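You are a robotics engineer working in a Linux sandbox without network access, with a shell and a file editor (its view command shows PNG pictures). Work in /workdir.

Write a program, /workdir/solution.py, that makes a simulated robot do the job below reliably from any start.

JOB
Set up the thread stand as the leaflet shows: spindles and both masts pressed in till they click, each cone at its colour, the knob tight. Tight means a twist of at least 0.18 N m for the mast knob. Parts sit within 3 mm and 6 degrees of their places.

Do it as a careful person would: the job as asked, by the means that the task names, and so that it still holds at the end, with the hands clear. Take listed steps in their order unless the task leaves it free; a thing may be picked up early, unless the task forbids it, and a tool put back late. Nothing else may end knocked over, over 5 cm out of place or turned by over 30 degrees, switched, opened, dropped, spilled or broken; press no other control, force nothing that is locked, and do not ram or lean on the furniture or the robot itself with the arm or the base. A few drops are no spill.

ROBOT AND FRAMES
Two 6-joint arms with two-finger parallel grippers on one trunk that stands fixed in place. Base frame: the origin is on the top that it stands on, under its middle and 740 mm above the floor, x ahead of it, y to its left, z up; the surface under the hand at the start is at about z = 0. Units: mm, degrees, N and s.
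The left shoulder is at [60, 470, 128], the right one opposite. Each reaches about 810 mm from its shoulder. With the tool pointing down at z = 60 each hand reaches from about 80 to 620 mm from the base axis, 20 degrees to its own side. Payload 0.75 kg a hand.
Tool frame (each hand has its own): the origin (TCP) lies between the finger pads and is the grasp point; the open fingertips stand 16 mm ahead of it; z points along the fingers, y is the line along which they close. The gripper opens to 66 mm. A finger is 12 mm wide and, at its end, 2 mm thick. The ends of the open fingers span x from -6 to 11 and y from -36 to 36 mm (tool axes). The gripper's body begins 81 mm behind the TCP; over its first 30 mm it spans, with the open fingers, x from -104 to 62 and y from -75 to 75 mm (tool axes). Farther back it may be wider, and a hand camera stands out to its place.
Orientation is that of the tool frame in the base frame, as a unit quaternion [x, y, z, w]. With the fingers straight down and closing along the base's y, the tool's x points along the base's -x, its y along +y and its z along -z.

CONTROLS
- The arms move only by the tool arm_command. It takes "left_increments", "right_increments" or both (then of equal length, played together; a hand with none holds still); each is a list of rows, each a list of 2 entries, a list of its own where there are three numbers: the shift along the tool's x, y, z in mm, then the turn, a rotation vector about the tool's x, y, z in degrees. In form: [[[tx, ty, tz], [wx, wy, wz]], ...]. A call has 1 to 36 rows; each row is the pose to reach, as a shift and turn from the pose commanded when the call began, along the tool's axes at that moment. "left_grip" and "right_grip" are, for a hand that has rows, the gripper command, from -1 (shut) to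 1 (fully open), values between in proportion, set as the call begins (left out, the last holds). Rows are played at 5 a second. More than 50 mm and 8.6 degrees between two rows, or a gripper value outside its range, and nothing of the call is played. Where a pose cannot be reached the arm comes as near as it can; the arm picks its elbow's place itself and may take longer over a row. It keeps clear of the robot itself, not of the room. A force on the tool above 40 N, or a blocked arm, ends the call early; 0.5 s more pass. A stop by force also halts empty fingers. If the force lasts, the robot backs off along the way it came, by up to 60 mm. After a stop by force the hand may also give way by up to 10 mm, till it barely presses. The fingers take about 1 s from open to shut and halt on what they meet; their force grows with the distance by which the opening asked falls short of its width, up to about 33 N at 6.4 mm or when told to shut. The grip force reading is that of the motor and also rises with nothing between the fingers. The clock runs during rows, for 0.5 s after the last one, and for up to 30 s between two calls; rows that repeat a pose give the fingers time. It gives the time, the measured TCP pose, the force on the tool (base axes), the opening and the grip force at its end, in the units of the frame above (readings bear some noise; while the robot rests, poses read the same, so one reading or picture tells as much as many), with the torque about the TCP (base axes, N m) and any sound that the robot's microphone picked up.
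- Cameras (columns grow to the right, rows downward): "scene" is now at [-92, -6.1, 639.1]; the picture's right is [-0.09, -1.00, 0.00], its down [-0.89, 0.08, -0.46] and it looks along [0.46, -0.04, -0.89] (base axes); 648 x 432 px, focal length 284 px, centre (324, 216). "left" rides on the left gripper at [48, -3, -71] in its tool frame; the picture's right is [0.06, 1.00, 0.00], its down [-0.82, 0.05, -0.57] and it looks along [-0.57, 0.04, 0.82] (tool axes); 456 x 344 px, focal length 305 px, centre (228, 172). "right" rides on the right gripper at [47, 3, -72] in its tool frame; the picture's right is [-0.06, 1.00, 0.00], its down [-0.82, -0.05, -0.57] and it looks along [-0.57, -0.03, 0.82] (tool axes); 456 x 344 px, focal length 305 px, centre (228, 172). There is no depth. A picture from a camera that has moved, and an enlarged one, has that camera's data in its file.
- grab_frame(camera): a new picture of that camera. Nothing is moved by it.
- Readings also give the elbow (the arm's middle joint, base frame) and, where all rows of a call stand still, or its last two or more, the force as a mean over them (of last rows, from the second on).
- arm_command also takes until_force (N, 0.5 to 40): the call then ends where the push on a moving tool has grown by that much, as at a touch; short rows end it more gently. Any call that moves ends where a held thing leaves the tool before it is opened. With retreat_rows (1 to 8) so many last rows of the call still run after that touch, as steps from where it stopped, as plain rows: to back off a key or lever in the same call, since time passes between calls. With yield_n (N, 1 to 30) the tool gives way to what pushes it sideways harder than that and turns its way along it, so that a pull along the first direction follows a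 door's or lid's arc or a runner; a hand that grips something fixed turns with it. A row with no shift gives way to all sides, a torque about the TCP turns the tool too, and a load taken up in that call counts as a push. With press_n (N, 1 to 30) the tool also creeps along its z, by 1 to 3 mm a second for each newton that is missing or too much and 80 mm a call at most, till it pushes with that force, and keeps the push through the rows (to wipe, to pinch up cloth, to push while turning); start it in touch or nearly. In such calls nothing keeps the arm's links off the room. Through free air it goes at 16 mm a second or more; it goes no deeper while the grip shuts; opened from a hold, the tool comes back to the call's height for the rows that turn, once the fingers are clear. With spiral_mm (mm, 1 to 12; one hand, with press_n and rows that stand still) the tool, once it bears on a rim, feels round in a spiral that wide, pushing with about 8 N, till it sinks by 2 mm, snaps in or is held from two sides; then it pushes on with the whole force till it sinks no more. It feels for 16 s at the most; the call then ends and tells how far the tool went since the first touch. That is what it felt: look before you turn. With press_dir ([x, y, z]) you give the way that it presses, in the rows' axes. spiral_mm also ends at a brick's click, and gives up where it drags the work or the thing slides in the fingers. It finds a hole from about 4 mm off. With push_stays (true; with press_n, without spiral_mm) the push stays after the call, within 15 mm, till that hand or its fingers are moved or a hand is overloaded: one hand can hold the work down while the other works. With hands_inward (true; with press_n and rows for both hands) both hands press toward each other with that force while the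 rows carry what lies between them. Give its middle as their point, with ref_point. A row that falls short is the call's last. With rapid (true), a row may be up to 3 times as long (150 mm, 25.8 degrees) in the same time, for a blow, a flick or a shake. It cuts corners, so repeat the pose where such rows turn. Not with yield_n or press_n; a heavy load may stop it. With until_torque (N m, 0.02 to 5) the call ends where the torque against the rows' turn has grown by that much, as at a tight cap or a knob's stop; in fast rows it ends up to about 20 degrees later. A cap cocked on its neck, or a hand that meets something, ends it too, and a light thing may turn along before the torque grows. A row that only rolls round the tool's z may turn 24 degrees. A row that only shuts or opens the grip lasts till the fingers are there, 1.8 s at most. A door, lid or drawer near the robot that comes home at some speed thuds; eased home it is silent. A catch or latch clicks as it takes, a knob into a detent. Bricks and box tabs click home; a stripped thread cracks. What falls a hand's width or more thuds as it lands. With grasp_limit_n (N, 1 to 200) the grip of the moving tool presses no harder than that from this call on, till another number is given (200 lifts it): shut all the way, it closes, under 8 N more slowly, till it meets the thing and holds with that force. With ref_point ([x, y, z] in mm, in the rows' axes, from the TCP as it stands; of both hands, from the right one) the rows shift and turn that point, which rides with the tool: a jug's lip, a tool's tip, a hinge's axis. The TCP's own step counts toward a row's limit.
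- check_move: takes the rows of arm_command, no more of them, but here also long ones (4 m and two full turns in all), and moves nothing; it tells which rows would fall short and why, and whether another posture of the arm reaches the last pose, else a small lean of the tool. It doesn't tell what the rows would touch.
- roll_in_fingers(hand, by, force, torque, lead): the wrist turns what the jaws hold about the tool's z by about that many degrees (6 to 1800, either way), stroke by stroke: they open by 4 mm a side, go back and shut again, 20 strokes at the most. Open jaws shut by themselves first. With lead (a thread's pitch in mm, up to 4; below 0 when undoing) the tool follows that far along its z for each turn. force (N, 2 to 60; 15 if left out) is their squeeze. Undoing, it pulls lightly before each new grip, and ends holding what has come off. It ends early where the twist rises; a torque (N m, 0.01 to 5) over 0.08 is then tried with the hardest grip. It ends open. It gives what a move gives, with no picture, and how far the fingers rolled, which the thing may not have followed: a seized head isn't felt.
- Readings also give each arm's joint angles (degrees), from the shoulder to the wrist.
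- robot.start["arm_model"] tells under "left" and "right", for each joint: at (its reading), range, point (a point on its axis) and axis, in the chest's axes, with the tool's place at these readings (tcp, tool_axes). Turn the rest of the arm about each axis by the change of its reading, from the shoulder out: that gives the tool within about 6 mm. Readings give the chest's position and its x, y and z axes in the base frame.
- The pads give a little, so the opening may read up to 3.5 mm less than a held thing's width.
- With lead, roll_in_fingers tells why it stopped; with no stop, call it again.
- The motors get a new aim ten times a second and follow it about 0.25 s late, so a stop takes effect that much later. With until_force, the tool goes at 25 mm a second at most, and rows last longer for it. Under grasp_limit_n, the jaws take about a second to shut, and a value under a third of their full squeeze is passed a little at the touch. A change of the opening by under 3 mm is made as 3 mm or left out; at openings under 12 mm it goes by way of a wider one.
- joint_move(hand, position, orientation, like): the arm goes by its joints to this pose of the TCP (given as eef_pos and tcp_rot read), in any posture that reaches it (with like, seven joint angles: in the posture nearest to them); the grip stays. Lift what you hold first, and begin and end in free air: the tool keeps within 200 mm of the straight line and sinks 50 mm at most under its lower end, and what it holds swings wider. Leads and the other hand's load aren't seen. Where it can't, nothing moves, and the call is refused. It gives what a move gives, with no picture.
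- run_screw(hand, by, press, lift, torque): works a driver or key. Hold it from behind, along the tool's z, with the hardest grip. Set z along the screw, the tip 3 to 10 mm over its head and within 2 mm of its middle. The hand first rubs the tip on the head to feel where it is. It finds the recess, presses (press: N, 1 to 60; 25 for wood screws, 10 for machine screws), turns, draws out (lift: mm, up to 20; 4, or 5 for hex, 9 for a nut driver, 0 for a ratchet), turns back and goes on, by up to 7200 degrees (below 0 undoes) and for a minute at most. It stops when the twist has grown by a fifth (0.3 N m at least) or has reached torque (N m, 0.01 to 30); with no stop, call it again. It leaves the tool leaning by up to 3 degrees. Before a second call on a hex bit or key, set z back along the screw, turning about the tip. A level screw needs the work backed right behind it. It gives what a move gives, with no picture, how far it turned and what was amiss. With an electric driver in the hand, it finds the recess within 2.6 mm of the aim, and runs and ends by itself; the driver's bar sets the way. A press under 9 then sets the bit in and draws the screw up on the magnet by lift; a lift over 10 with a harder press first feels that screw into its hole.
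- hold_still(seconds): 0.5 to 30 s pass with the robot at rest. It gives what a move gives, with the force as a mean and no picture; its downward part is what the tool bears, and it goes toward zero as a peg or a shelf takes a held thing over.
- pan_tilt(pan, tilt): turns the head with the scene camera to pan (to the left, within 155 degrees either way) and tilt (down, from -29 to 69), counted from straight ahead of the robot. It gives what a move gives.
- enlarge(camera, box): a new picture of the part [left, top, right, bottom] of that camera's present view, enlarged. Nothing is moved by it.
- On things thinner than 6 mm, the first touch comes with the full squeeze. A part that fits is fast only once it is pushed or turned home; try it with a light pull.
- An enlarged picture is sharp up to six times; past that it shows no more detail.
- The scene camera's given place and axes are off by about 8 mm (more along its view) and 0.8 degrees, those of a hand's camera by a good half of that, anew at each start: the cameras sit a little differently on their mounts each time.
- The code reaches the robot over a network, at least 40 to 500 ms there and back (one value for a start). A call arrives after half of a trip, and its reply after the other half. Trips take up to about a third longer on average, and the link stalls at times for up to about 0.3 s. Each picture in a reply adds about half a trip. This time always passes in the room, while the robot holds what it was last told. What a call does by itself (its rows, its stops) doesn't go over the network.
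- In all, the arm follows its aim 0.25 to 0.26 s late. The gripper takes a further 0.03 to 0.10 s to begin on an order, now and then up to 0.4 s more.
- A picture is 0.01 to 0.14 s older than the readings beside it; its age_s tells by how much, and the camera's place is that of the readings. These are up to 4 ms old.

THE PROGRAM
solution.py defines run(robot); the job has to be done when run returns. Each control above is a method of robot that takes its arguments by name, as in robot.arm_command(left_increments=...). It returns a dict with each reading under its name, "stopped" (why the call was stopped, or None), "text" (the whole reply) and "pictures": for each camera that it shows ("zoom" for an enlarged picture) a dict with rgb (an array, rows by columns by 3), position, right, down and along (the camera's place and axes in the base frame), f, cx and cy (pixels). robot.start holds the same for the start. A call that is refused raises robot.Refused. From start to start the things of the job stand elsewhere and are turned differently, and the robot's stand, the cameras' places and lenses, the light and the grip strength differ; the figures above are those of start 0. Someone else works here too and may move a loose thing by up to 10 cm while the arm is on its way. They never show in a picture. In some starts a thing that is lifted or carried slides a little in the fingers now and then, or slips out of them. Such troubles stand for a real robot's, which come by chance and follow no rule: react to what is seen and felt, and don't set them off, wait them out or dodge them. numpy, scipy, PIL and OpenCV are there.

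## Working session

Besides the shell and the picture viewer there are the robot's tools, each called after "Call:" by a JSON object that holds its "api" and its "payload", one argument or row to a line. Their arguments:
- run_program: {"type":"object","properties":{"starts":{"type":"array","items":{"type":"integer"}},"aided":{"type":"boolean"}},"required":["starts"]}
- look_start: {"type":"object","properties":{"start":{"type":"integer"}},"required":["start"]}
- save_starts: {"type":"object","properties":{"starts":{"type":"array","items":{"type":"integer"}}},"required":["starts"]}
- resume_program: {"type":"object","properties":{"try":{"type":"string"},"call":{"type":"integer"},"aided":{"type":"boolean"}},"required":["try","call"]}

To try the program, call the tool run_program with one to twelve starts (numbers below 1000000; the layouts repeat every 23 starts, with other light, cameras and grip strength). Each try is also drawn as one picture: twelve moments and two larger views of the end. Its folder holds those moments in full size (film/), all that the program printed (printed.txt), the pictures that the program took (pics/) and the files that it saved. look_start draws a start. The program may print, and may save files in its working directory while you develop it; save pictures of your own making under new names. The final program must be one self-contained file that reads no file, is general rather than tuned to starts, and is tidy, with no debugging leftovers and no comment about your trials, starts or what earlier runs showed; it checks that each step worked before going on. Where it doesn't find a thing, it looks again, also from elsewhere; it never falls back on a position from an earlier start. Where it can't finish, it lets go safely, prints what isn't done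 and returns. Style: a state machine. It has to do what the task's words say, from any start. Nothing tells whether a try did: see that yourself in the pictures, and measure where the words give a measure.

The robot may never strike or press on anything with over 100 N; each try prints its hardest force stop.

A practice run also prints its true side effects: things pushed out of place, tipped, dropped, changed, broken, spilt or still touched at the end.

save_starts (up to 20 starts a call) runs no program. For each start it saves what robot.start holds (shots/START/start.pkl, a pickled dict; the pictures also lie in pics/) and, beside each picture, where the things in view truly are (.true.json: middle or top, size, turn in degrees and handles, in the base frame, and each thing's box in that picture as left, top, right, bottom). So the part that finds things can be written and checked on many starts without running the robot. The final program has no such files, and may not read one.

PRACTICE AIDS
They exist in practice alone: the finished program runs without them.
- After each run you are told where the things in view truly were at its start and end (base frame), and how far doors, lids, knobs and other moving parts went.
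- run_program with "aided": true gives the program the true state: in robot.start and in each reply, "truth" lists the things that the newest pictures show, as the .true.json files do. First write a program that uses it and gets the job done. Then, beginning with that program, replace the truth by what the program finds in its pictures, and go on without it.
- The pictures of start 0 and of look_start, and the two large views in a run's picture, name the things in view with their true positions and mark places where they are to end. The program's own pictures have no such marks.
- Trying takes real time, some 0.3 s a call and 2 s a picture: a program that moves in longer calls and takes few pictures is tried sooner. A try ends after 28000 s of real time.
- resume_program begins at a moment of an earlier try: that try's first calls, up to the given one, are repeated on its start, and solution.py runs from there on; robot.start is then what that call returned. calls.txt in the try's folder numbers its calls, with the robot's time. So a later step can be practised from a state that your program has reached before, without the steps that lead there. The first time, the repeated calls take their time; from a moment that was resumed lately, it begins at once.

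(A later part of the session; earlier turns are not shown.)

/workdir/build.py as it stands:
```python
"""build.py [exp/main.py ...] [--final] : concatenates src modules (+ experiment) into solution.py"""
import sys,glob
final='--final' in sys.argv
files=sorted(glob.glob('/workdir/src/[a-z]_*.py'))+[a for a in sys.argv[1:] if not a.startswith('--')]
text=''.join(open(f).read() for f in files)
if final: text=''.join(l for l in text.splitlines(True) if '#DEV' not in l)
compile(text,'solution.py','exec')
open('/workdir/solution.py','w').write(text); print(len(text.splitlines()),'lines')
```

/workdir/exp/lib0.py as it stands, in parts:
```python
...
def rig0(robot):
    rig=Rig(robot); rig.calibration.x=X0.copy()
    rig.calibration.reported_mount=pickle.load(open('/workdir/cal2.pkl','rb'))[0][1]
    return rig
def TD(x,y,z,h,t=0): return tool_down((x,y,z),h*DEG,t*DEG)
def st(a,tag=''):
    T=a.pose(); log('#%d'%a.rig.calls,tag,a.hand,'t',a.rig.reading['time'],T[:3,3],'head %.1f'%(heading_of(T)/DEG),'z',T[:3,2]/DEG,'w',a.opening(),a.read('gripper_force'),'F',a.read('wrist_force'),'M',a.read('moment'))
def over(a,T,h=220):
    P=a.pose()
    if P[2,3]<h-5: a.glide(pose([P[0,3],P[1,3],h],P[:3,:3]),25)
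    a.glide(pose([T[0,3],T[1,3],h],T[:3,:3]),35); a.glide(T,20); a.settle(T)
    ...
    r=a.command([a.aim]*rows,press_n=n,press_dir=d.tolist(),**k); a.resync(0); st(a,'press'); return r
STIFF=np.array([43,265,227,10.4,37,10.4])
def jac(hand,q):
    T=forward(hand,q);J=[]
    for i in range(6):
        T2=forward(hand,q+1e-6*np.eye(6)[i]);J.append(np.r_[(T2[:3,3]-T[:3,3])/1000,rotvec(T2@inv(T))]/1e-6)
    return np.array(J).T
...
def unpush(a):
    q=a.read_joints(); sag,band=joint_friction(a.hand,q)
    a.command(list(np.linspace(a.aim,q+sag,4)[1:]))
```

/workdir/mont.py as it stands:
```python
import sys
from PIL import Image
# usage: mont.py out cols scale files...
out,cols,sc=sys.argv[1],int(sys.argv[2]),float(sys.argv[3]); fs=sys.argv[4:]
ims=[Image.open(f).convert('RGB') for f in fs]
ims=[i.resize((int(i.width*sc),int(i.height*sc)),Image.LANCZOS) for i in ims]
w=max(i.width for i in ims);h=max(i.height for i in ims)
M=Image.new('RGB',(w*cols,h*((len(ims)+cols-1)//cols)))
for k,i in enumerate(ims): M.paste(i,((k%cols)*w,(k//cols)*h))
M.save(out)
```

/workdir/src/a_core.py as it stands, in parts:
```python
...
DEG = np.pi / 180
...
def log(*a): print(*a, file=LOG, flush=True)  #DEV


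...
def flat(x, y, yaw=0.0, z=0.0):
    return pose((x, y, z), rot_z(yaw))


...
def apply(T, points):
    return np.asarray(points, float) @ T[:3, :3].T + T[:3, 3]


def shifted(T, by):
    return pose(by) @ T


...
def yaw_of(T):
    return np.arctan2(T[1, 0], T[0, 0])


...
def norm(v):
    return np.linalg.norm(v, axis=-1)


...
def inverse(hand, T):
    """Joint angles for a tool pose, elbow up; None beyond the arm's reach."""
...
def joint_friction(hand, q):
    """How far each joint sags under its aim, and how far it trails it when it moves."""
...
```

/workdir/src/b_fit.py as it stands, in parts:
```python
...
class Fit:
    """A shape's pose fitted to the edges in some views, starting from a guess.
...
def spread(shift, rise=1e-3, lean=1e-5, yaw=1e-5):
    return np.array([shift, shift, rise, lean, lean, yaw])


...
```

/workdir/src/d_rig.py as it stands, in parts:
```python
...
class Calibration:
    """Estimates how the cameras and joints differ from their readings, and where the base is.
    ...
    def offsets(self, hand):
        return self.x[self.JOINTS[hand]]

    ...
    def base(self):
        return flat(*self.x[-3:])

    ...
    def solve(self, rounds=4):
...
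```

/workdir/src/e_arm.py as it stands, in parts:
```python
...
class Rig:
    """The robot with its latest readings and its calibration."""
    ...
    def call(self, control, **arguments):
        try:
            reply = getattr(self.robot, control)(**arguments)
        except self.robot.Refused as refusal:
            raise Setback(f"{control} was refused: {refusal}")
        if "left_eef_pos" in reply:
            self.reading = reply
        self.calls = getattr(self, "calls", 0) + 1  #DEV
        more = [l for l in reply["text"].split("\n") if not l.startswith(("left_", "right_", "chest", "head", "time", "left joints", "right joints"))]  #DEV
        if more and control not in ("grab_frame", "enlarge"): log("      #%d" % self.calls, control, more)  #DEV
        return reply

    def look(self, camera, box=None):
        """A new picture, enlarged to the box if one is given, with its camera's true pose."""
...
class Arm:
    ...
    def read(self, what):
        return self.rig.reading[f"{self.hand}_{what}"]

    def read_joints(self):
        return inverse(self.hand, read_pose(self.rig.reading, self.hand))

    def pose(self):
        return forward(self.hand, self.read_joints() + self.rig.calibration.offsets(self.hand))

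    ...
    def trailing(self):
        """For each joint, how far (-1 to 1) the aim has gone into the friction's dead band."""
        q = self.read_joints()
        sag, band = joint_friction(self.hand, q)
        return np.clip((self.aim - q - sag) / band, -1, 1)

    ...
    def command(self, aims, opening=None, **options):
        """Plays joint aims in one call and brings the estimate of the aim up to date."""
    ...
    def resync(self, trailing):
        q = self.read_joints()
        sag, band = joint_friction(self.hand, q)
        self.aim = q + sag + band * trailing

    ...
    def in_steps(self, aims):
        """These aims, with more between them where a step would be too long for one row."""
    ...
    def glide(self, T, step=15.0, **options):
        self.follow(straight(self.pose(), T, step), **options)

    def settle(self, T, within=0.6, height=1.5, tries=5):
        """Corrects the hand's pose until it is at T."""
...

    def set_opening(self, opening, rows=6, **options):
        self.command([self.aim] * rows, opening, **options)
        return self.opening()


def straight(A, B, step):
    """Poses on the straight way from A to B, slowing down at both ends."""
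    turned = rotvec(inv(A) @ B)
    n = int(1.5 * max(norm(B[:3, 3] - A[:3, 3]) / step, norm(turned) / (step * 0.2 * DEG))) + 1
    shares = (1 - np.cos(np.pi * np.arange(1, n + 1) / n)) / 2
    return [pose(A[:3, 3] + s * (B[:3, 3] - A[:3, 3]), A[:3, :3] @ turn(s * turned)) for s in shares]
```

```bash
cd /workdir; D=$(ls -d runs/*|tail -1); grep -v -e settle -e ^left -e ^right -e ^chest $D/log.txt; python3 mont.py view/m1.png 6 0.55 $(ls $D/pics/*.png | tail -n +4)
```

```text
#12 gripped right t 24.1 [ 368.11 -266.75   88.39] head 79.7 z [  0.27   0.46 -57.29] w 10.5 33.2 F [0.7, 0.6, 0.0] M [0.06, -0.04, 0.0]
#16 above right t 33.6 [293.38 -63.   100.09] head 59.9 z [ -0.16   0.33 -57.29] w 10.5 33.2 F [-1.4, -1.5, -1.6] M [0.1, -0.07, -0.02]
#18 in right t 36.1 [293.7  -64.33  85.42] head 60.1 z [  0.11  -0.17 -57.3 ] w 10.2 33.3 F [-0.1, 0.1, 6.5] M [-0.1, 0.09, -0.04]
#19 push 5 right t 37.9 [293.4  -64.33  85.12] head 60.2 z [  0.11  -0.17 -57.3 ] w 10.2 32.7 F [0.5, 0.3, 12.5] M [0.02, -0.04, -0.03]
      tau [ 0.    2.34  1.43  0.   -0.    0.  ] dq [-0.03  1.72  0.57  0.02  0.06  0.07] read tau [ 0.16  5.94  3.79  0.03  0.17 -0.03]
#20 push 10 right t 39.7 [293.2  -64.54  85.11] head 60.2 z [ -0.04  -0.12 -57.3 ] w 10.2 33.0 F [0.7, 2.0, 19.4] M [-0.01, 0.04, 0.0]
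      tau [ 0.    4.68  2.86  0.01 -0.    0.  ] dq [ 0.06  2.24  0.98 -0.13 -0.03  0.11] read tau [-0.19  9.18  6.17 -0.18  0.43 -0.  ]
#21 push 15 right t 41.5 [292.61 -65.74  83.92] head 60.2 z [  0.01  -0.22 -57.3 ] w 10.2 33.3 F [0.3, 1.8, 19.7] M [-0.01, 0.02, 0.0]
      tau [ 0.    7.02  4.29  0.   -0.01  0.  ] dq [-0.03  2.86  0.91  0.11  0.26 -0.06] read tau [-0.3   9.29  6.14 -0.2   0.36 -0.  ]
#22 push 20 right t 43.3 [289.88 -70.45  76.87] head 60.2 z [ -0.55  -1.32 -57.28] w 6.0 33.5 F [-1.1, -3.7, 17.9] M [0.2, -0.11, 0.0]
      tau [ 0.    9.33  5.71  0.01 -0.01  0.  ] dq [-0.03  2.99  0.68  0.11  0.02 -0.04] read tau [ 0.42  8.32  4.14  0.12 -0.56  0.  ]
#23  right t 44.5 [289.79 -70.45  77.27] head 60.4 z [ -0.55  -1.33 -57.28] w 6.0 33.1 F [-1.1, -2.1, 4.8] M [-0.04, -0.03, 0.0]
#24 open right t 46.6 [289.79 -70.45  77.37] head 60.4 z [ -0.45  -1.27 -57.28] w 30.0 0.2 F [-0.3, -0.8, -1.1] M [-0.02, -0.03, -0.02]
#30 touch right t 55.6 [294.88 -60.85 116.6 ] head 60.0 z [  0.36   0.6  -57.29] w 0.0 25.7 F [0.9, 2.4, 16.0] M [-0.14, 0.07, 0.0]
#31 push 5 right t 57.4 [294.6  -62.75 116.51] head 60.0 z [  0.41   0.5  -57.29] w 0.0 25.6 F [0.1, 1.3, 17.9] M [-0.17, 0.06, 0.0]
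      tau [0.   2.36 1.48 0.   0.01 0.  ] dq [0.04 2.02 0.16 0.1  0.16 0.03] read tau [-0.27  8.29  5.47 -0.14  0.14 -0.  ]
#32 push 10 right t 59.2 [293.82 -64.45 116.51] head 60.0 z [  0.41   0.5  -57.29] w 0.0 25.9 F [1.6, 2.1, 24.2] M [-0.03, 0.05, 0.01]
      tau [0.   4.7  2.96 0.   0.02 0.  ] dq [0.02 2.58 0.46 0.02 0.26 0.03] read tau [ 0.14 11.36  7.85 -0.05  0.59  0.01]
      #33 arm_command ['heard: snap']
#33 push 15 right t 61.0 [293.13 -64.95 115.61] head 60.1 z [  0.61   0.61 -57.29] w 0.0 26.2 F [4.0, 8.4, 24.4] M [0.02, -0.01, -0.01]
      tau [0.   7.02 4.43 0.01 0.03 0.  ] dq [-0.09  2.96  0.85  0.15  0.58 -0.01] read tau [-0.35 11.6   9.77 -0.24  2.01 -0.01]
#34 push 20 right t 62.7 [293.02 -65.04 115.59] head 60.1 z [  0.69   0.93 -57.28] w 0.0 25.7 F [6.3, 11.4, 31.3] M [-0.02, -0.04, 0.04]
      tau [0.   9.35 5.91 0.02 0.06 0.  ] dq [0.03 3.45 1.41 0.   0.56 0.05] read tau [-0.17 14.87 12.84 -0.13  2.81  0.04]
      #35 arm_command ['stops so far: 1, the hardest at 40 N', 'stopped in row 4 (right hand): the force on the tool passed its limit at 40 N (the readings are from after the stop); the commanded pose is now the measured one']
#35 push 25 right t 64.1 [294.03 -66.32 115.69] head 60.0 z [  0.99   1.1  -57.28] w 0.0 0.0 F [-0.9, -2.8, -1.1] M [0.06, -0.04, -0.01]
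      tau [ 0.   11.68  7.41  0.01  0.1   0.  ] dq [0.   0.01 0.   0.   0.   0.  ] read tau [ 0.31 -0.48 -1.03  0.13 -0.51 -0.01]
time: 64.1
head pan, tilt: [-5.1, 62.7]
stops so far: 1, the hardest at 40 N
stopped in row 4 (right hand): the force on the tool passed its limit at 40 N (the readings are from after the stop); the commanded pose is now the measured one
      #37 arm_command ['stops so far: 1, the hardest at 40 N']
#37  right t 65.4 [294.03 -66.12 115.89] head 60.0 z [  1.09   1.15 -57.27] w 0.0 0.1 F [-0.2, -2.5, -0.4] M [0.03, -0.06, 0.03]
      #38 arm_command ['stops so far: 1, the hardest at 40 N']
#38 up right t 67.3 [291.62 -62.33 150.46] head 60.3 z [ -0.56  -0.33 -57.29] w 0.0 0.1 F [-1.9, -3.9, -1.1] M [0.1, -0.04, 0.0]
      #39 arm_command ['stops so far: 1, the hardest at 40 N']
      #40 arm_command ['stops so far: 1, the hardest at 40 N']
      #41 arm_command ['stops so far: 1, the hardest at 40 N']
      #42 arm_command ['stops so far: 1, the hardest at 40 N']
      #43 arm_command ['stops so far: 1, the hardest at 40 N']
      #44 arm_command ['stops so far: 1, the hardest at 40 N']
      #45 arm_command ['stops so far: 1, the hardest at 40 N']
      #46 arm_command ['stops so far: 1, the hardest at 40 N']
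      #47 arm_command ['stops so far: 1, the hardest at 40 N']
      #48 arm_command ['stops so far: 1, the hardest at 40 N']
#48 gripped right t 84.7 [ 362.46 -304.4    89.33] head 80.5 z [  0.03   0.09 -57.3 ] w 10.5 32.5 F [0.1, -0.3, 0.5] M [-0.01, 0.0, 0.01]
      #49 arm_command ['stops so far: 1, the hardest at 40 N']
      #50 arm_command ['stops so far: 1, the hardest at 40 N']
      #51 arm_command ['stops so far: 1, the hardest at 40 N']
      #52 arm_command ['stops so far: 1, the hardest at 40 N']
      #53 arm_command ['stops so far: 1, the hardest at 40 N']
      #54 arm_command ['stops so far: 1, the hardest at 40 N']
      #55 arm_command ['stops so far: 1, the hardest at 40 N']
      #56 arm_command ['stops so far: 1, the hardest at 40 N']
#56 above right t 98.6 [ 294.36 -148.8    99.93] head 60.0 z [ -0.06   0.05 -57.3 ] w 10.5 33.1 F [1.5, 3.6, -1.4] M [0.07, -0.04, -0.03]
      #58 arm_command ['stops so far: 1, the hardest at 40 N']
#58 in right t 101.1 [ 293.18 -149.52   86.44] head 60.1 z [  0.26  -0.28 -57.29] w 10.2 33.2 F [0.3, -1.2, 10.1] M [-0.15, 0.06, 0.04]
      #59 arm_command ['stops so far: 1, the hardest at 40 N']
#59 push 5 right t 102.9 [ 293.18 -149.52   86.34] head 60.1 z [  0.26  -0.28 -57.29] w 10.2 33.0 F [0.2, -0.2, 13.0] M [-0.05, -0.04, 0.01]
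      tau [ 0.    1.98  1.37  0.01 -0.    0.  ] dq [0.   1.52 0.61 0.03 0.02 0.  ] read tau [0.1  5.16 3.56 0.08 0.01 0.01]
      #60 arm_command ['stops so far: 1, the hardest at 40 N']
#60  right t 104.0 [ 293.18 -149.52   86.54] head 60.1 z [  0.26  -0.28 -57.29] w 10.2 33.1 F [-1.5, -1.4, 5.5] M [0.05, -0.03, -0.01]
      #61 arm_command ['stops so far: 1, the hardest at 40 N']
#61 open right t 106.2 [ 293.28 -149.52   86.74] head 60.1 z [  0.26  -0.28 -57.29] w 30.3 0.1 F [0.5, 0.0, -0.7] M [0.03, 0.01, 0.03]
      #62 arm_command ['stops so far: 1, the hardest at 40 N']
      #63 arm_command ['stops so far: 1, the hardest at 40 N']
      #64 arm_command ['stops so far: 1, the hardest at 40 N']
      #66 arm_command ['stops so far: 1, the hardest at 40 N']
#66 touch right t 113.8 [ 296.05 -145.16  116.83] head 60.0 z [  0.25   0.46 -57.29] w 0.0 23.6 F [0.0, 1.3, 15.9] M [-0.16, 0.1, 0.0]
      #67 arm_command ['stops so far: 1, the hardest at 40 N']
#67 push 5 right t 115.6 [ 294.77 -147.26  116.63] head 60.0 z [  0.45   0.58 -57.29] w 0.0 23.9 F [1.1, 2.2, 20.6] M [-0.19, 0.12, 0.01]
      tau [ 0.    2.01  1.43 -0.    0.01  0.  ] dq [-0.02  2.08 -0.17  0.09  0.49 -0.04] read tau [-0.17  8.07  6.45 -0.14  0.37  0.01]
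      #68 arm_command ['heard: snap', 'stops so far: 1, the hardest at 40 N']
#68 push 10 right t 117.4 [ 293.67 -148.56  115.81] head 60.0 z [  0.63   0.95 -57.28] w 0.0 23.5 F [3.1, 3.7, 24.8] M [-0.13, 0.06, 0.0]
      tau [0.   3.99 2.87 0.   0.03 0.  ] dq [ 0.02  2.46  0.16 -0.07  0.82  0.05] read tau [ 0.13  9.83  8.49 -0.02  0.99 -0.  ]
      #69 arm_command ['stops so far: 1, the hardest at 40 N']
#69 push 15 right t 119.2 [ 293.57 -148.64  115.89] head 60.0 z [  1.07   1.33 -57.27] w 0.0 24.3 F [6.6, 8.1, 27.5] M [-0.13, 0.05, 0.02]
      tau [ 0.    5.96  4.31 -0.    0.06  0.  ] dq [-0.07  2.75  0.87  0.13  0.81 -0.12] read tau [ 0.2  10.98 11.01  0.03  2.19  0.02]
      #70 arm_command ['stops so far: 1, the hardest at 40 N']
#70 push 20 right t 120.9 [ 293.36 -148.83  115.86] head 60.0 z [  1.36   1.76 -57.25] w 0.0 23.7 F [7.6, 10.3, 34.0] M [-0.12, 0.07, 0.03]
      tau [0.   7.95 5.79 0.01 0.12 0.  ] dq [0.   3.16 1.25 0.01 0.87 0.02] read tau [-0.01 13.59 13.67 -0.11  2.77  0.03]
      #71 arm_command ['stops so far: 2, the hardest at 40 N', 'stopped in row 4 (right hand): the force on the tool passed its limit at 40 N (the readings are from after the stop); the commanded pose is now the measured one']
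#71 push 25 right t 122.2 [ 293.45 -149.02  116.14] head 59.9 z [  1.65   2.18 -57.23] w 0.0 0.6 F [-0.5, -0.8, -0.7] M [-0.03, -0.01, -0.01]
      tau [0.   9.92 7.27 0.01 0.19 0.  ] dq [0.   0.01 0.   0.   0.   0.  ] read tau [ 0.04 -0.31 -0.51  0.04 -0.21 -0.01]
time: 122.2
head pan, tilt: [-5.1, 62.7]
stops so far: 2, the hardest at 40 N
stopped in row 4 (right hand): the force on the tool passed its limit at 40 N (the readings are from after the stop); the commanded pose is now the measured one
      #73 arm_command ['stops so far: 2, the hardest at 40 N']
#73  right t 123.4 [ 293.45 -149.02  116.14] head 59.9 z [  1.65   2.18 -57.23] w 0.0 0.0 F [0.3, 0.0, -0.3] M [0.02, -0.02, 0.02]
      #74 arm_command ['stops so far: 2, the hardest at 40 N']
#74 up right t 125.4 [ 293.83 -148.07  152.32] head 60.1 z [ -0.35  -0.31 -57.29] w 0.0 0.0 F [-2.4, -2.0, -0.4] M [0.05, -0.08, 0.0]
```

View /workdir/view/m1.png

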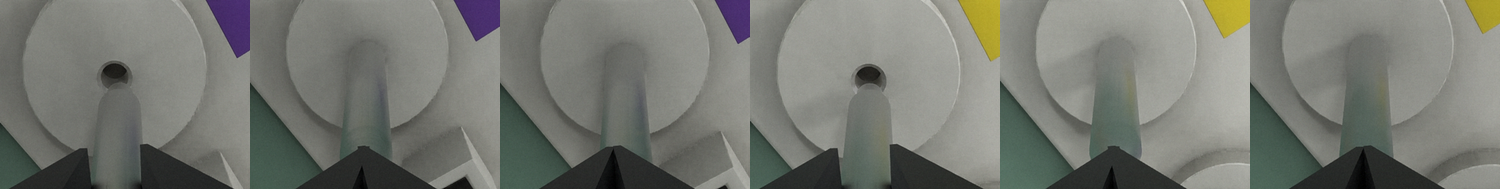

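```bash
cd /workdir; python3 - <<'E'
s=open('src/e_arm.py').read()
s=s.replace('"left joints", "right joints"))]','"left joints", "right joints", "stops so far"))]')
open('src/e_arm.py','w').write(s)
s=open('exp/lib0.py').read()
s=s.replace("    rig=Rig(robot); rig","    Calibration.__init__=lambda self,start:setattr(self,'sightings',[])\n    rig=Rig(robot); rig")
s=s.replace("[43,265,227,10.4,37,10.4]","[200,350,350,100,150,50]")
s+='''
def touch(a,T,F=5,step=4):
    aims,tr=a.aims(straight(a.pose(),T,step)); r=a.command(a.in_steps(aims),until_force=F)
    if r['stopped']: a.resync(0)
    st(a,'touch'); return r
'''
open('exp/lib0.py','w').write(s)
E
cat > exp/e4.py <<'E'
def run(robot):
    rig=rig0(robot); L,R=rig.arms['left'],rig.arms['right']
    B=rig.calibration.base()
    R.set_opening(66)
    G=TD(153,-183,22,70)
    over(R,shifted(G,(0,0,50)),200); rig.look('right')
    R.glide(G,10); R.settle(G); rig.look('right')
    R.set_opening(0); st(R,'holder'); rig.look('right')
    h=apply(B,(60,0,0))
    T=TD(h[0],h[1],135,60); over(R,T,200); st(R); rig.look('right')
    touch(R,TD(h[0],h[1],90,60)); rig.look('right')
    touch(R,TD(h[0],h[1],40,60)); rig.look('right')
    R.set_opening(55); R.glide(shifted(R.pose(),(0,0,100)),15); rig.look('right')
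    over(R,TD(300,-450,260,10),260)
    # cone
    G=TD(268,284,95,-50,25)
    over(L,TD(268,284,135,-50),200); rig.look('left')
    L.glide(shifted(G,(0,0,40)),10); L.glide(G,10); L.settle(G); rig.look('left'); L.set_opening(0); st(L,'cone'); rig.look('left')
    L.glide(shifted(G,(0,0,120)),15); st(L); rig.look('left')
    T=TD(h[0],h[1],210,-66,25)
    L.glide(T,15); L.settle(T); rig.look('left')
    touch(L,shifted(T,(0,0,-50))); rig.look('left')
    touch(L,shifted(T,(0,0,-100))); rig.look('left')
    L.set_opening(66); L.glide(shifted(L.pose(),(0,0,60)),15); rig.look('left')
    L.glide(TD(330,440,300,-10),35)
    rig.look('scene',[240,130,384,226])
E
python3 build.py exp/lib0.py exp/e4.py
```

```text
680 lines
```

Call:
{"api": "resume_program", "payload": {
  "try": "011_start0",
  "call": 74
}}

```text
start 0: the program crashed; ended at 199 s after 44 calls; force stops 2, the hardest at 40 N; side effects: overlock orange is still touched; picture: runs/012_start0/film.png
truly, at the start (base frame, mm): thread stand base middle [294.0, -5.0, 20.0], turned -90.0 degrees; cone holder middle [444.0, -402.0, 16.0], turned 111.0 degrees; overlock cone middle [271.0, 283.0, 48.0], turned -175.0 degrees; cone holder middle [156.0, -182.0, 16.0], turned -148.0 degrees; overlock cone middle [40.0, 164.0, 48.0], turned -158.0 degrees; cone holder middle [509.0, -138.0, 16.0], turned 128.0 degrees; overlock cone middle [347.0, 401.0, 48.0], turned -19.0 degrees; cone holder middle [261.0, -520.0, 16.0], turned 113.0 degrees; overlock cone middle [163.0, 339.0, 48.0], turned -9.0 degrees; thread guide bar middle [175.0, 41.0, 7.0], turned 85.0 degrees; spindle middle [370.0, -265.0, 59.0], turned -100.0 degrees; spindle middle [363.0, -302.0, 59.0], turned -100.0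 degrees; spindle middle [356.0, -340.0, 59.0], turned -100.0 degrees; spindle middle [349.0, -377.0, 59.0], turned -100.0 degrees; lower mast middle [342.0, -416.0, 83.0], turned -100.0 degrees; mast extension middle [240.0, -306.0, 58.0], turned -77.0 degrees
truly, at the end (base frame, mm): thread stand base middle [294.0, -5.0, 20.0], turned -90.0 degrees; cone holder middle [444.0, -402.0, 16.0], turned 111.0 degrees; overlock cone middle [271.0, 289.0, 108.0], turned -174.0 degrees; cone holder middle [298.0, -65.0, 39.0], turned -158.0 degrees; overlock cone middle [40.0, 164.0, 48.0], turned -158.0 degrees; cone holder middle [509.0, -138.0, 16.0], turned 128.0 degrees; overlock cone middle [347.0, 401.0, 48.0], turned -19.0 degrees; cone holder middle [261.0, -520.0, 16.0], turned 113.0 degrees; overlock cone middle [163.0, 339.0, 48.0], turned -9.0 degrees; thread guide bar middle [175.0, 41.0, 7.0], turned 85.0 degrees; spindle middle [298.0, -65.0, 56.0], turned -121.0 degrees; spindle middle [298.0, -150.0, 56.0], turned -118.0 degrees; spindle middle [357.0, -340.0, 59.0], turned -101.0 degrees; spindle middle [350.0, -377.0, 59.0], turned -101.0 degrees; lower mast middle [342.0, -416.0, 83.0], turned -101.0 degrees; mast extension middle [240.0, -306.0, 58.0], turned -77.0 degrees
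Traceback (most recent call last):
  File "solution.py", line 673, in run
    L.glide(shifted(G,(0,0,120)),15); st(L); rig.look('left')
    ~~~~~~~^^^^^^^^^^^^^^^^^^^^^^^^^
  File "solution.py", line 591, in glide
    self.follow(straight(self.pose(), T, step), **options)
    ~~~~~~~~~~~^^^^^^^^^^^^^^^^^^^^^^^^^^^^^^^^^^^^^^^^^^^
  File "solution.py", line 577, in follow
    raise Setback(f"the {self.hand} arm was stopped: {reply['stopped']}")
<run_path>.Setback: the left arm was stopped: stopped in row 10 (left hand): the arm was blocked (upper arm on something outside); the commanded pose is now the measured one
```

```bash
cd /workdir; D=$(ls -d runs/*|tail -1); echo $D; grep -v -e settle -e ^left -e ^right -e ^chest $D/log.txt; ls $D/pics/*.png | xargs -n1 basename | tr '\n' ' '; python3 mont.py view/m1.png 5 0.68 $(ls $D/pics/*.png | tail -n 15)
```

```text
runs/012_start0
#15 holder right t 147.6 [ 152.76 -182.91   21.57] head 70.0 z [  0.38   0.12 -57.29] w 33.6 33.2 F [0.5, 2.0, -1.1] M [0.09, 0.0, -0.02]
#22  right t 158.4 [293.63 -63.84 133.65] head 59.9 z [  0.14   0.07 -57.3 ] w 33.6 32.8 F [2.3, 4.1, 1.0] M [-0.15, 0.07, 0.0]
#24 touch right t 162.8 [293.2  -64.57  90.81] head 59.9 z [ -0.09  -0.02 -57.3 ] w 33.6 33.5 F [0.2, -0.1, 1.7] M [-0.09, 0.04, 0.0]
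      #26 arm_command ["stopped in row 20 (right hand): the force on the tool changed by as much as was asked; the commanded pose now lies on the row's line, as far along as the tool got"]
#26 touch right t 167.8 [294.01 -64.25  44.56] head 60.2 z [  0.17  -0.09 -57.3 ] w 33.6 32.4 F [0.6, -0.1, 1.0] M [0.07, -0.02, 0.0]
#42 cone left t 196.3 [269.08 283.25  94.1 ] head -49.9 z [ 15.63 -18.83 -51.81] w 42.3 33.1 F [-1.2, 0.2, 1.5] M [-0.11, -0.06, -0.01]
      #44 arm_command ['the left upper arm leant on something, up to 49 N', 'hardest press of base, trunk or arm so far: 48 N', 'stopped in row 10 (left hand): the arm was blocked (upper arm on something outside); the commanded pose is now the measured one']
106_right.png 112_right.png 114_right.png 122_right.png 125_right.png 127_right.png 131_right.png 138_left.png 144_left.png 146_left.png 
```

View /workdir/view/m1.png

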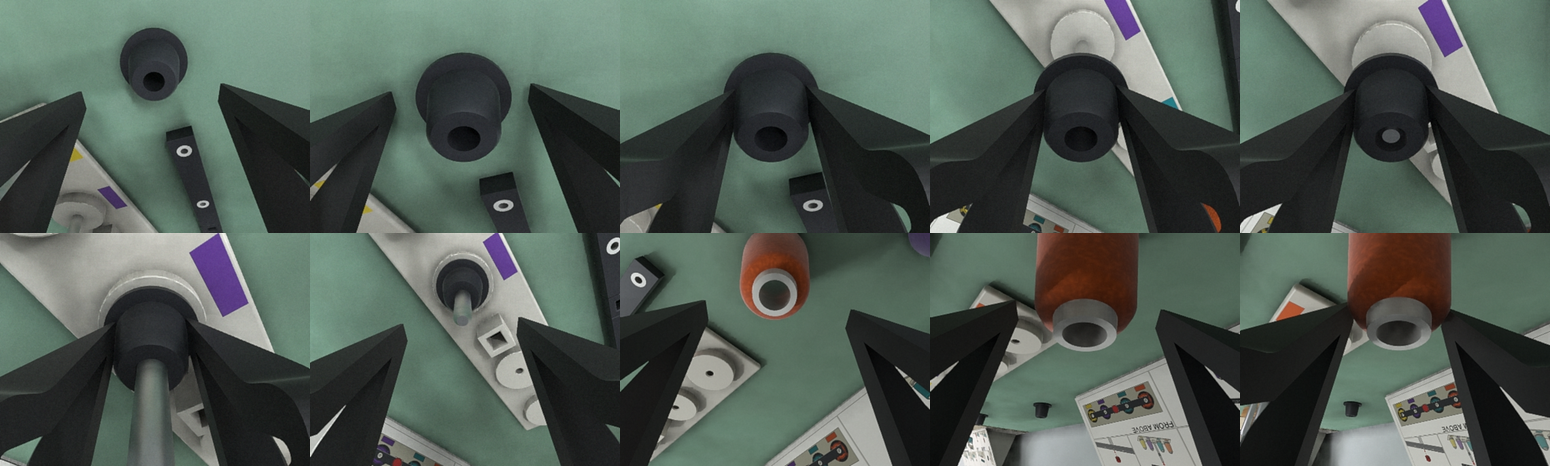

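```bash
cd /workdir; cat >> exp/lib0.py <<'E'
def darkmask(v):
    m=cv2.GaussianBlur(v.rgb.max(-1),(0,0),1.5)<60
    n,l=cv2.connectedComponents(m.astype('u1')); keep=np.isin(l,[a for a in set(l[-1])|set(l[200:,0])|set(l[200:,-1]) if a])
    return cv2.dilate(keep.astype('u1'),np.ones((11,11)))>0
def findbase(rig,h,B,yaws=range(-24,25,3)):
    v=rig.look(h); v.hidden=darkmask(v); best=None
    for y in yaws:
        f=Fit([v],base_shape,B@flat(0,0,y*DEG),spread(15,yaw=.05),reaches=(24,16,12,8,5,3,2,2))
        if best is None or f.count>best.count: best=f
    log('base',best.pose[:2,3],yaw_of(best.pose)/DEG,best.quality,best.count); return best.pose
def ramp(a,F,rows=10):
    q=a.read_joints(); J=jac(a.hand,q+a.rig.calibration.offsets(a.hand))
    tau=J.T@(np.r_[0,0,-F,0,0,0]+np.r_[a.read('wrist_force'),0,0,0]*1)
    sag,band=joint_friction(a.hand,q); tr=a.trailing()
    aim=a.aim+tau/STIFF+band*(np.array([0,1,1,0,0,0])-tr)*np.array([0,1,1,0,0,0])
    r=a.command(list(np.linspace(a.aim,aim,rows+1)[1:])+[aim]*2)
    if r['stopped']: a.resync(0)
    st(a,'ramp %g'%F); log('     ',{k:v for k,v in r.items() if not k.startswith(('left','right','chest','head p','text','pict','time'))})
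    return r
E
cat > exp/e5.py <<'E'
def run(robot):
    rig=rig0(robot); L,R=rig.arms['left'],rig.arms['right']
    B=rig.calibration.base()
    over(R,TD(300,-450,260,10),260)
    def pull(a,B,seat,by,head):
        p=apply(B,(seat,0,0)); G=TD(p[0],p[1],30,head)
        a.set_opening(66); over(a,shifted(G,(0,0,30)),180); a.glide(G,6); a.settle(G); st(a); rig.look(a.hand)
        a.set_opening(0); st(a,'disc')
        for i in (1,2):
            try: a.glide(shifted(G,np.r_[by,0]*i/2),8)
            except Setback as e: log(e)
            st(a,'pulled')
        rig.look(a.hand)
        unpush(a); a.set_opening(66); st(a,'open'); P=a.pose()
        a.glide(shifted(P,(0,0,130)),15)
        return findbase(rig,a.hand,flat(P[0,3],P[1,3],yaw_of(B))@flat(-seat,0),range(-30,31,3))
    B=pull(L,B,-145,(60,0),-70)
    B=pull(L,B,-145,(-60,0),-70)
    B=pull(L,B,-60,(-10,-60),-70)
    L.glide(TD(330,300,260,-10),35); L.glide(TD(360,440,300,-10),35)
    # mast
    R.set_opening(40)
    over(R,TD(339,-417,190,-10),220); rig.look('right'); rig.look('right',[152,60,304,175])
    G=TD(340,-417,138,-10); R.glide(G,10); R.settle(G); rig.look('right'); R.set_opening(0); st(R,'mast'); rig.look('right')
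    R.glide(shifted(G,(0,0,110)),12); st(R); rig.look('right'); rig.look('right',[152,30,304,145])
    T=TD(B[0,3],B[1,3],200,yaw_of(B)/DEG+90); over(R,T,250); B=findbase(rig,'right',B,[0]); rig.look('right',[152,30,304,145])
    log(B.tolist())
E
python3 build.py exp/lib0.py exp/e5.py
```

```text
700 lines
```

Call:
{"api": "resume_program", "payload": {
  "try": "011_start0",
  "call": 74
}}

```text
start 0: the program crashed; ended at 216 s after 58 calls; force stops 2, the hardest at 48 N; side effects: none; picture: runs/013_start0/film.png
truly, at the start (base frame, mm): thread stand base middle [294.0, -5.0, 20.0], turned -90.0 degrees; cone holder middle [444.0, -402.0, 16.0], turned 111.0 degrees; overlock cone middle [271.0, 283.0, 48.0], turned -175.0 degrees; cone holder middle [156.0, -182.0, 16.0], turned -148.0 degrees; overlock cone middle [40.0, 164.0, 48.0], turned -158.0 degrees; cone holder middle [509.0, -138.0, 16.0], turned 128.0 degrees; overlock cone middle [347.0, 401.0, 48.0], turned -19.0 degrees; cone holder middle [261.0, -520.0, 16.0], turned 113.0 degrees; overlock cone middle [163.0, 339.0, 48.0], turned -9.0 degrees; thread guide bar middle [175.0, 41.0, 7.0], turned 85.0 degrees; spindle middle [370.0, -265.0, 59.0], turned -100.0 degrees; spindle middle [363.0, -302.0, 59.0], turned -100.0 degrees; spindle middle [356.0, -340.0, 59.0], turned -100.0 degrees; spindle middle [349.0, -377.0, 59.0], turned -100.0 degrees; lower mast middle [342.0, -416.0, 83.0], turned -100.0 degrees; mast extension middle [240.0, -306.0, 58.0], turned -77.0 degrees
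truly, at the end (base frame, mm): thread stand base middle [277.0, -6.0, 20.0], turned -83.0 degrees; cone holder middle [444.0, -402.0, 16.0], turned 111.0 degrees; overlock cone middle [271.0, 283.0, 48.0], turned -175.0 degrees; cone holder middle [156.0, -182.0, 16.0], turned -148.0 degrees; overlock cone middle [40.0, 164.0, 48.0], turned -158.0 degrees; cone holder middle [509.0, -138.0, 16.0], turned 128.0 degrees; overlock cone middle [347.0, 401.0, 48.0], turned -19.0 degrees; cone holder middle [261.0, -520.0, 16.0], turned 113.0 degrees; overlock cone middle [163.0, 339.0, 48.0], turned -9.0 degrees; thread guide bar middle [175.0, 41.0, 7.0], turned 85.0 degrees; spindle middle [288.0, -66.0, 56.0], turned -114.0 degrees; spindle middle [298.0, -150.0, 56.0], turned -111.0 degrees; spindle middle [357.0, -340.0, 59.0], turned -101.0 degrees; spindle middle [350.0, -377.0, 59.0], turned -101.0 degrees; lower mast middle [342.0, -416.0, 83.0], turned -101.0 degrees; mast extension middle [240.0, -306.0, 58.0], turned -77.0 degrees
Traceback (most recent call last):
  File "solution.py", line 692, in run
    B=pull(L,B,-60,(-10,-60),-70)
  File "solution.py", line 680, in pull
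    a.set_opening(66); over(a,shifted(G,(0,0,30)),180); a.glide(G,6); a.settle(G); st(a); rig.look(a.hand)
                                                                      ~~~~~~~~^^^
  File "solution.py", line 600, in settle
    self.follow([T, T])
    ~~~~~~~~~~~^^^^^^^^
  File "solution.py", line 577, in follow
    raise Setback(f"the {self.hand} arm was stopped: {reply['stopped']}")
<run_path>.Setback: the left arm was stopped: stopped in row 2 (left hand): the force on the tool passed its limit at 48 N (the readings are from after the stop); the commanded pose is now the measured one
```

```bash
cd /workdir; D=$(ls -d runs/*|tail -1); echo $D; grep -v -e settle -e ^left -e ^right -e ^chest $D/log.txt; ls $D/pics/*.png | xargs -n1 basename | tr '\n' ' '; python3 mont.py view/m1.png 5 0.68 $(ls $D/pics/*.png | tail -n 15); tail -2 $D/calls.txt
```

```text
runs/013_start0
#13  left t 149.5 [292.41 141.5   30.3 ] head -69.8 z [  0.02  -0.03 -57.3 ] w 66.0 0.0 F [-2.2, 2.6, 0.9] M [-0.05, -0.01, -0.02]
#15 disc left t 151.6 [292.22 141.32  30.3 ] head -69.8 z [ -0.07   0.04 -57.3 ] w 54.9 32.9 F [-3.0, 3.8, 0.8] M [-0.09, -0.05, -0.02]
#16 pulled left t 153.6 [307.43 138.39  27.45] head -74.7 z [ -1.68   1.18 -57.26] w 54.6 31.8 F [-17.6, 9.1, 6.9] M [-0.1, -0.02, -0.97]
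      #17 arm_command ['stopped in row 6 (left hand): the force on the tool passed its limit at 40 N (the readings are from after the stop); the commanded pose is now the measured one']
the left arm was stopped: stopped in row 6 (left hand): the force on the tool passed its limit at 40 N (the readings are from after the stop); the commanded pose is now the measured one
#17 pulled left t 155.2 [320.35 138.91  27.25] head -74.4 z [ -1.14   1.03 -57.28] w 54.9 33.0 F [2.7, -0.5, 8.6] M [0.14, 0.14, -0.08]
#20 open left t 158.5 [317.36 137.47  27.41] head -74.4 z [ -1.45   0.99 -57.27] w 65.7 0.1 F [0.8, -2.3, 4.7] M [0.1, -0.09, -0.02]
base [309.39  -4.24] -94.33898556881125 0.8959537572254336 310
#37  left t 184.3 [320.43 139.56  30.61] head -70.0 z [  0.    -0.15 -57.3 ] w 66.0 0.0 F [2.4, -2.3, -0.6] M [0.05, 0.02, -0.01]
#39 disc left t 186.4 [320.2  139.15  30.88] head -70.1 z [  0.11  -0.37 -57.29] w 55.5 33.3 F [2.4, -3.1, -0.3] M [-0.03, 0.37, -0.09]
#40 pulled left t 188.4 [298.01 144.82  29.41] head -69.5 z [  1.06   0.05 -57.29] w 54.9 31.2 F [8.8, -0.5, 0.7] M [-0.16, 0.16, -0.01]
#41 pulled left t 190.7 [258.7  142.62  27.36] head -68.6 z [ -0.51   0.77 -57.29] w 54.0 28.7 F [5.0, 3.0, -2.0] M [0.14, -0.5, 0.4]
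#44 open left t 194.0 [252.85 139.47  28.3 ] head -70.0 z [ -1.37   0.42 -57.28] w 66.0 0.1 F [1.2, 0.7, -0.5] M [0.07, 0.06, -0.01]
base [246.48  -5.08] -94.26948705637066 0.1761194029850746 59
      #58 arm_command ['stopped in row 2 (left hand): the force on the tool passed its limit at 48 N (the readings are from after the stop); the commanded pose is now the measured one']
113_left.png 117_left.png 122_left.png 141_left.png 145_left.png 150_left.png 131 215.1 s arm_command
132 216.0 s arm_command
```

View /workdir/view/m1.png

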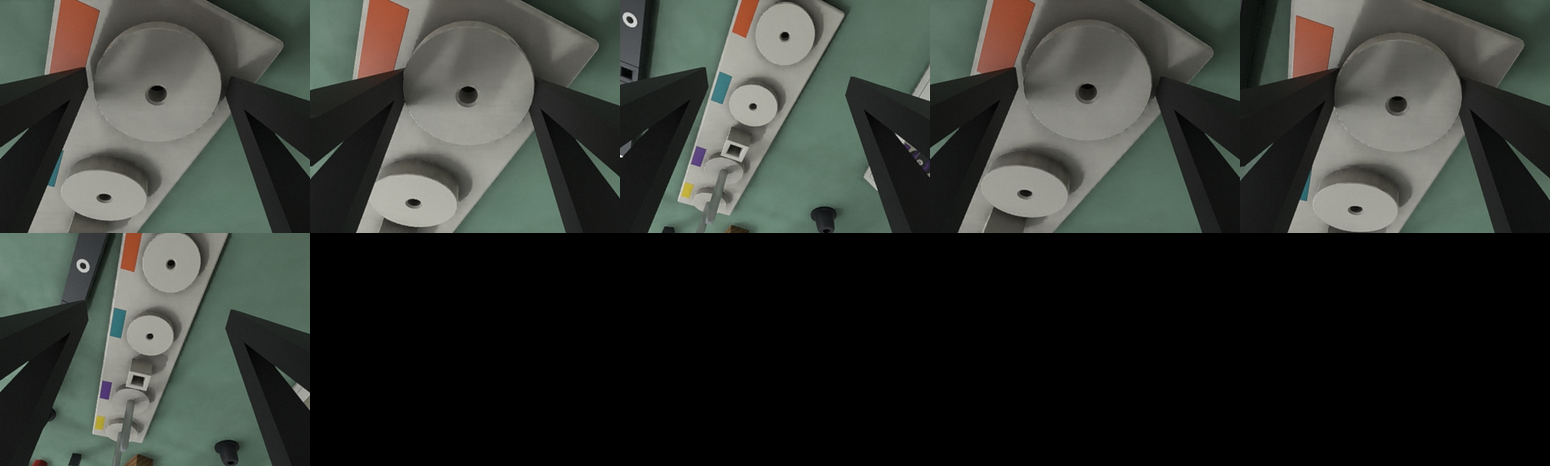

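```bash
cd /workdir; python3 - <<'E'
s=open('src/e_arm.py').read()
s=s.replace('''    def set_opening(''','''    def haul(self, poses):
        """Passes through poses against a load, leaning into it by as much as the hand lags."""
        lean = np.zeros(6)
        for i in range(0, len(poses), 3):
            self.aim = self.aim - lean
            aims, _ = self.aims(poses[i:i + 3])
            self.aim = self.aim + lean
            if i:
                lean = lean + 0.7 * (inverse(self.hand, poses[i - 1]) - inverse(self.hand, self.pose()))
            reply = self.command(self.in_steps([aim + lean for aim in aims]))
            log("      haul", self.pose()[:3, 3] - poses[i:i + 3][-1][:3, 3], lean / DEG, self.read("wrist_force"), self.read("moment"))  #DEV
            if reply["stopped"]:
                self.resync(0)
                return
        self.relax()

    def relax(self):
        """Takes the push off the hand where it stands."""
        q = self.read_joints()
        self.command(self.in_steps(np.linspace(self.aim, q + joint_friction(self.hand, q)[0], 4)[1:]))

    def set_opening(''')
open('src/e_arm.py','w').write(s)
s=open('exp/e5.py').read()
i=s.index('    def pull'); j=s.index('    L.glide(TD(330,300')
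s=s[:i]+'''    def pull(a,B,seat,by,head):
        p=apply(B,(seat,0,0)); G=TD(p[0],p[1],32,head)
        a.set_opening(66); over(a,shifted(G,(0,0,30)),180); a.glide(G,6); a.settle(G); st(a)
        a.set_opening(0); st(a,'disc'); path=[]; n=int(norm(by)/6)
        for i in range(n):
            r=B[:2,0]*seat; k=np.array([-r[1],r[0]])/170; v=np.linalg.solve(np.eye(2)+np.outer(k,k),np.array(by)/n)
            B=flat(*(B[:2,3]+v),yaw_of(B)+k@v/170); head+=k@v/170/DEG; path.append(TD(*apply(B,(seat,0,33)),head))
        a.haul(path+path[-1:]*3); log('expect',B[:2,3],yaw_of(B)/DEG)
        a.set_opening(66); st(a,'open'); P=a.pose()
        a.glide(shifted(P,(0,0,130)),15)
        return findbase(rig,a.hand,B,range(-4,5,2))
    B=pull(L,B,-145,(70,0),-70)
    B=pull(L,B,-145,(-100,0),-70)
    B=pull(L,B,-60,(-10,-70),-70)
'''+s[j:]
open('exp/e5.py','w').write(s)
E
python3 build.py exp/lib0.py exp/e5.py
```

```text
720 lines
```

Call:
{"api": "resume_program", "payload": {
  "try": "011_start0",
  "call": 74
}}

```text
start 0: the program ran to its end; ended at 260 s after 88 calls; force stops 0; side effects: mast low is still touched; picture: runs/014_start0/film.png
truly, at the start (base frame, mm): thread stand base middle [294.0, -5.0, 20.0], turned -90.0 degrees; cone holder middle [444.0, -402.0, 16.0], turned 111.0 degrees; overlock cone middle [271.0, 283.0, 48.0], turned -175.0 degrees; cone holder middle [156.0, -182.0, 16.0], turned -148.0 degrees; overlock cone middle [40.0, 164.0, 48.0], turned -158.0 degrees; cone holder middle [509.0, -138.0, 16.0], turned 128.0 degrees; overlock cone middle [347.0, 401.0, 48.0], turned -19.0 degrees; cone holder middle [261.0, -520.0, 16.0], turned 113.0 degrees; overlock cone middle [163.0, 339.0, 48.0], turned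 -9.0 degrees; thread guide bar middle [175.0, 41.0, 7.0], turned 85.0 degrees; spindle middle [370.0, -265.0, 59.0], turned -100.0 degrees; spindle middle [363.0, -302.0, 59.0], turned -100.0 degrees; spindle middle [356.0, -340.0, 59.0], turned -100.0 degrees; spindle middle [349.0, -377.0, 59.0], turned -100.0 degrees; lower mast middle [342.0, -416.0, 83.0], turned -100.0 degrees; mast extension middle [240.0, -306.0, 58.0], turned -77.0 degrees
truly, at the end (base frame, mm): thread stand base middle [276.0, -38.0, 20.0], turned -84.0 degrees; cone holder middle [444.0, -402.0, 16.0], turned 111.0 degrees; overlock cone middle [271.0, 283.0, 48.0], turned -175.0 degrees; cone holder middle [156.0, -182.0, 16.0], turned -148.0 degrees; overlock cone middle [40.0, 164.0, 48.0], turned -158.0 degrees; cone holder middle [509.0, -138.0, 16.0], turned 128.0 degrees; overlock cone middle [347.0, 401.0, 48.0], turned -19.0 degrees; cone holder middle [261.0, -520.0, 16.0], turned 113.0 degrees; overlock cone middle [163.0, 339.0, 48.0], turned -9.0 degrees; thread guide bar middle [175.0, 41.0, 7.0], turned 85.0 degrees; spindle middle [286.0, -97.0, 56.0], turned -115.0 degrees; spindle middle [295.0, -182.0, 56.0], turned -112.0 degrees; spindle middle [357.0, -340.0, 59.0], turned -101.0 degrees; spindle middle [350.0, -377.0, 59.0], turned -101.0 degrees; lower mast middle [284.0, -76.0, 145.0], turned -85.0 degrees; mast extension middle [240.0, -306.0, 58.0], turned -77.0 degrees
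```

```bash
cd /workdir; D=$(ls -d runs/*|tail -1); echo $D; grep -v -e settle -e ^left -e ^right -e ^chest $D/log.txt; ls $D/pics/*.png | xargs -n1 basename | tr '\n' ' '; python3 mont.py view/m1.png 5 0.68 $(ls $D/pics/*.png | tail -n 10); tail -2 $D/calls.txt
```

```text
runs/014_start0
#15  left t 151.8 [292.99 141.42  32.94] head -70.1 z [ -0.04  -0.27 -57.3 ] w 66.0 0.1 F [2.6, -3.8, -0.7] M [0.08, 0.03, -0.01]
#16 disc left t 153.8 [292.22 141.3   32.78] head -70.2 z [  0.09  -0.66 -57.29] w 54.9 32.4 F [2.3, -5.2, 0.1] M [0.16, -0.19, 0.07]
      haul [-15.17  -2.27  -1.58] [0. 0. 0. 0. 0. 0.] [-16.0, 5.7, 6.8] [-0.02, 0.06, -0.24]
      haul [-4.36 -1.05 -5.98] [ 0.94  0.13 -0.48  0.91 -0.66 -0.83] [-10.9, -0.7, 0.1] [-0.08, -0.1, -0.76]
      haul [ 1.2   1.93 -5.32] [ 1.32 -0.36 -0.6   0.9  -0.6  -2.02] [-8.8, -0.4, -2.2] [-0.11, -0.05, -0.74]
      haul [ 0.99  1.66 -3.3 ] [ 1.22 -0.76 -0.75  0.66 -0.27 -2.34] [-6.3, -0.9, -6.3] [-0.05, -0.31, -0.71]
      haul [ 1.62  1.37 -1.79] [ 1.12 -0.92 -0.97  0.49  0.07 -2.23] [-3.0, -3.7, -8.8] [-0.04, -0.2, -0.59]
expect [334.22  -0.84] -101.43452504376052
#23 open left t 162.7 [363.75 142.69  31.07] head -81.7 z [ -0.22   0.18 -57.3 ] w 66.0 0.2 F [0.0, -0.6, -0.3] M [-0.06, -0.03, 0.04]
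base [334.34   1.96] -102.07795756675586 0.9079365079365079 286
#36  left t 183.2 [364.78 144.07  31.61] head -69.8 z [  0.02   0.29 -57.3 ] w 66.0 0.0 F [2.2, -2.4, -2.1] M [-0.07, -0.04, 0.01]
#37 disc left t 185.2 [363.9  143.67  31.72] head -69.7 z [  0.03   0.29 -57.3 ] w 55.8 32.8 F [2.4, -4.3, -3.7] M [-0.1, 0.14, 0.0]
      haul [ 5.69  4.35 -2.45] [0. 0. 0. 0. 0. 0.] [9.4, -3.1, -0.2] [0.06, -0.26, 0.04]
      haul [ 4.27  7.96 -4.35] [-0.52 -0.13 -0.17 -0.35  0.46 -0.01] [10.5, 2.7, -1.8] [-0.11, 0.34, 0.33]
      haul [-0.37  4.31 -4.31] [-1.2  -0.56 -0.14 -0.64 -0.06  0.6 ] [8.3, 5.0, -2.6] [0.04, 0.18, 0.3]
      haul [-3.35  1.06 -4.26] [-1.27 -0.92 -0.25 -1.02 -0.41  1.6 ] [5.8, 3.6, -4.7] [0.2, 0.0, 0.14]
      haul [-5.57 -2.39 -2.94] [-1.14 -1.15 -0.56 -0.82 -0.3   0.81] [3.4, -0.8, -8.2] [0.22, 0.02, 0.08]
      haul [-3.27 -2.61 -1.86] [-0.64 -1.53 -0.45 -0.55 -0.51  0.24] [3.5, -2.5, -7.2] [0.22, -0.13, -0.07]
      haul [-3.85 -2.09  0.11] [-0.25 -1.74 -0.42 -0.44 -0.37 -0.32] [1.2, -4.4, -8.7] [0.04, -0.17, -0.08]
expect [275.92  -1.19] -85.54269186516446
#46 open left t 196.2 [260.03 142.49  32.34] head -53.7 z [ -0.21   0.02 -57.3 ] w 66.0 0.0 F [0.2, -0.7, -1.7] M [0.04, -0.01, -0.03]
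base [280.07 -10.34] -84.8362359150201 0.8669527896995708 202
#60  left t 218.1 [274.48  49.8   32.18] head -70.2 z [  0.08   0.01 -57.3 ] w 66.0 0.0 F [-1.1, 2.2, -0.6] M [-0.02, 0.01, 0.03]
#61 disc left t 220.2 [273.51  48.91  32.18] head -70.3 z [ -0.01   0.08 -57.3 ] w 54.0 33.1 F [-0.1, 1.4, -0.3] M [-0.25, 0.41, -0.02]
      haul [ 2.88 13.55 -2.03] [0. 0. 0. 0. 0. 0.] [-6.4, 23.9, 5.8] [0.01, 0.12, -0.14]
      haul [ 8.91  8.21 -5.59] [-0.58  0.2  -0.68 -0.34 -1.2  -0.6 ] [2.1, 13.6, -0.3] [-0.04, 0.12, -0.04]
      #64 arm_command ['stopped in row 3 (left hand): the held thing left the tool; the commanded pose is now the measured one']
      haul [-10.26  -8.26   6.08] [-1.3  -0.01 -1.1  -0.89 -1.19 -0.57] [-0.9, -0.9, 3.3] [0.09, 0.02, 0.01]
expect [271.97 -80.14] -83.01376139245139
#65 open left t 227.1 [256.69 -17.23  39.82] head -68.7 z [ -0.36  -1.75 -57.27] w 65.7 0.1 F [-0.2, -0.1, -0.3] M [-0.05, -0.07, -0.04]
base [278.96 -75.  ] -83.82273616850017 0.3269230769230769 85
#79 mast right t 249.8 [ 339.25 -416.93  137.84] head -9.8 z [  0.4    0.3  -57.29] w 15.3 33.0 F [3.0, 0.4, 0.3] M [0.01, 0.07, 0.0]
#81  right t 253.4 [ 340.   -416.65  246.26] head -10.0 z [ -0.07  -0.07 -57.3 ] w 15.3 33.4 F [-2.5, -1.0, -1.9] M [0.09, -0.11, 0.02]
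base [279.08 -71.49] -83.77562262657534 0.23113207547169812 49
[[0.10842232278481964, 0.9941049240004521, -1.910776861624956e-09, 279.08296917943886], [-0.9941049240004523, 0.1084223227848196, 1.4096178389322308e-09, -71.49494145834261], [1.6084789003093425e-09, 1.7466786464397603e-09, 1.0, 5.322731262317449e-07], [0.0, 0.0, 0.0, 1.0]]
126_left.png 152_left.png 173_left.png 181_right.png 182_zoom.png 186_right.png 188_right.png 190_right.png 191_zoom.png 195_right.png 196_zoom.png 161 260.2 s grab_frame
162 260.4 s enlarge
```

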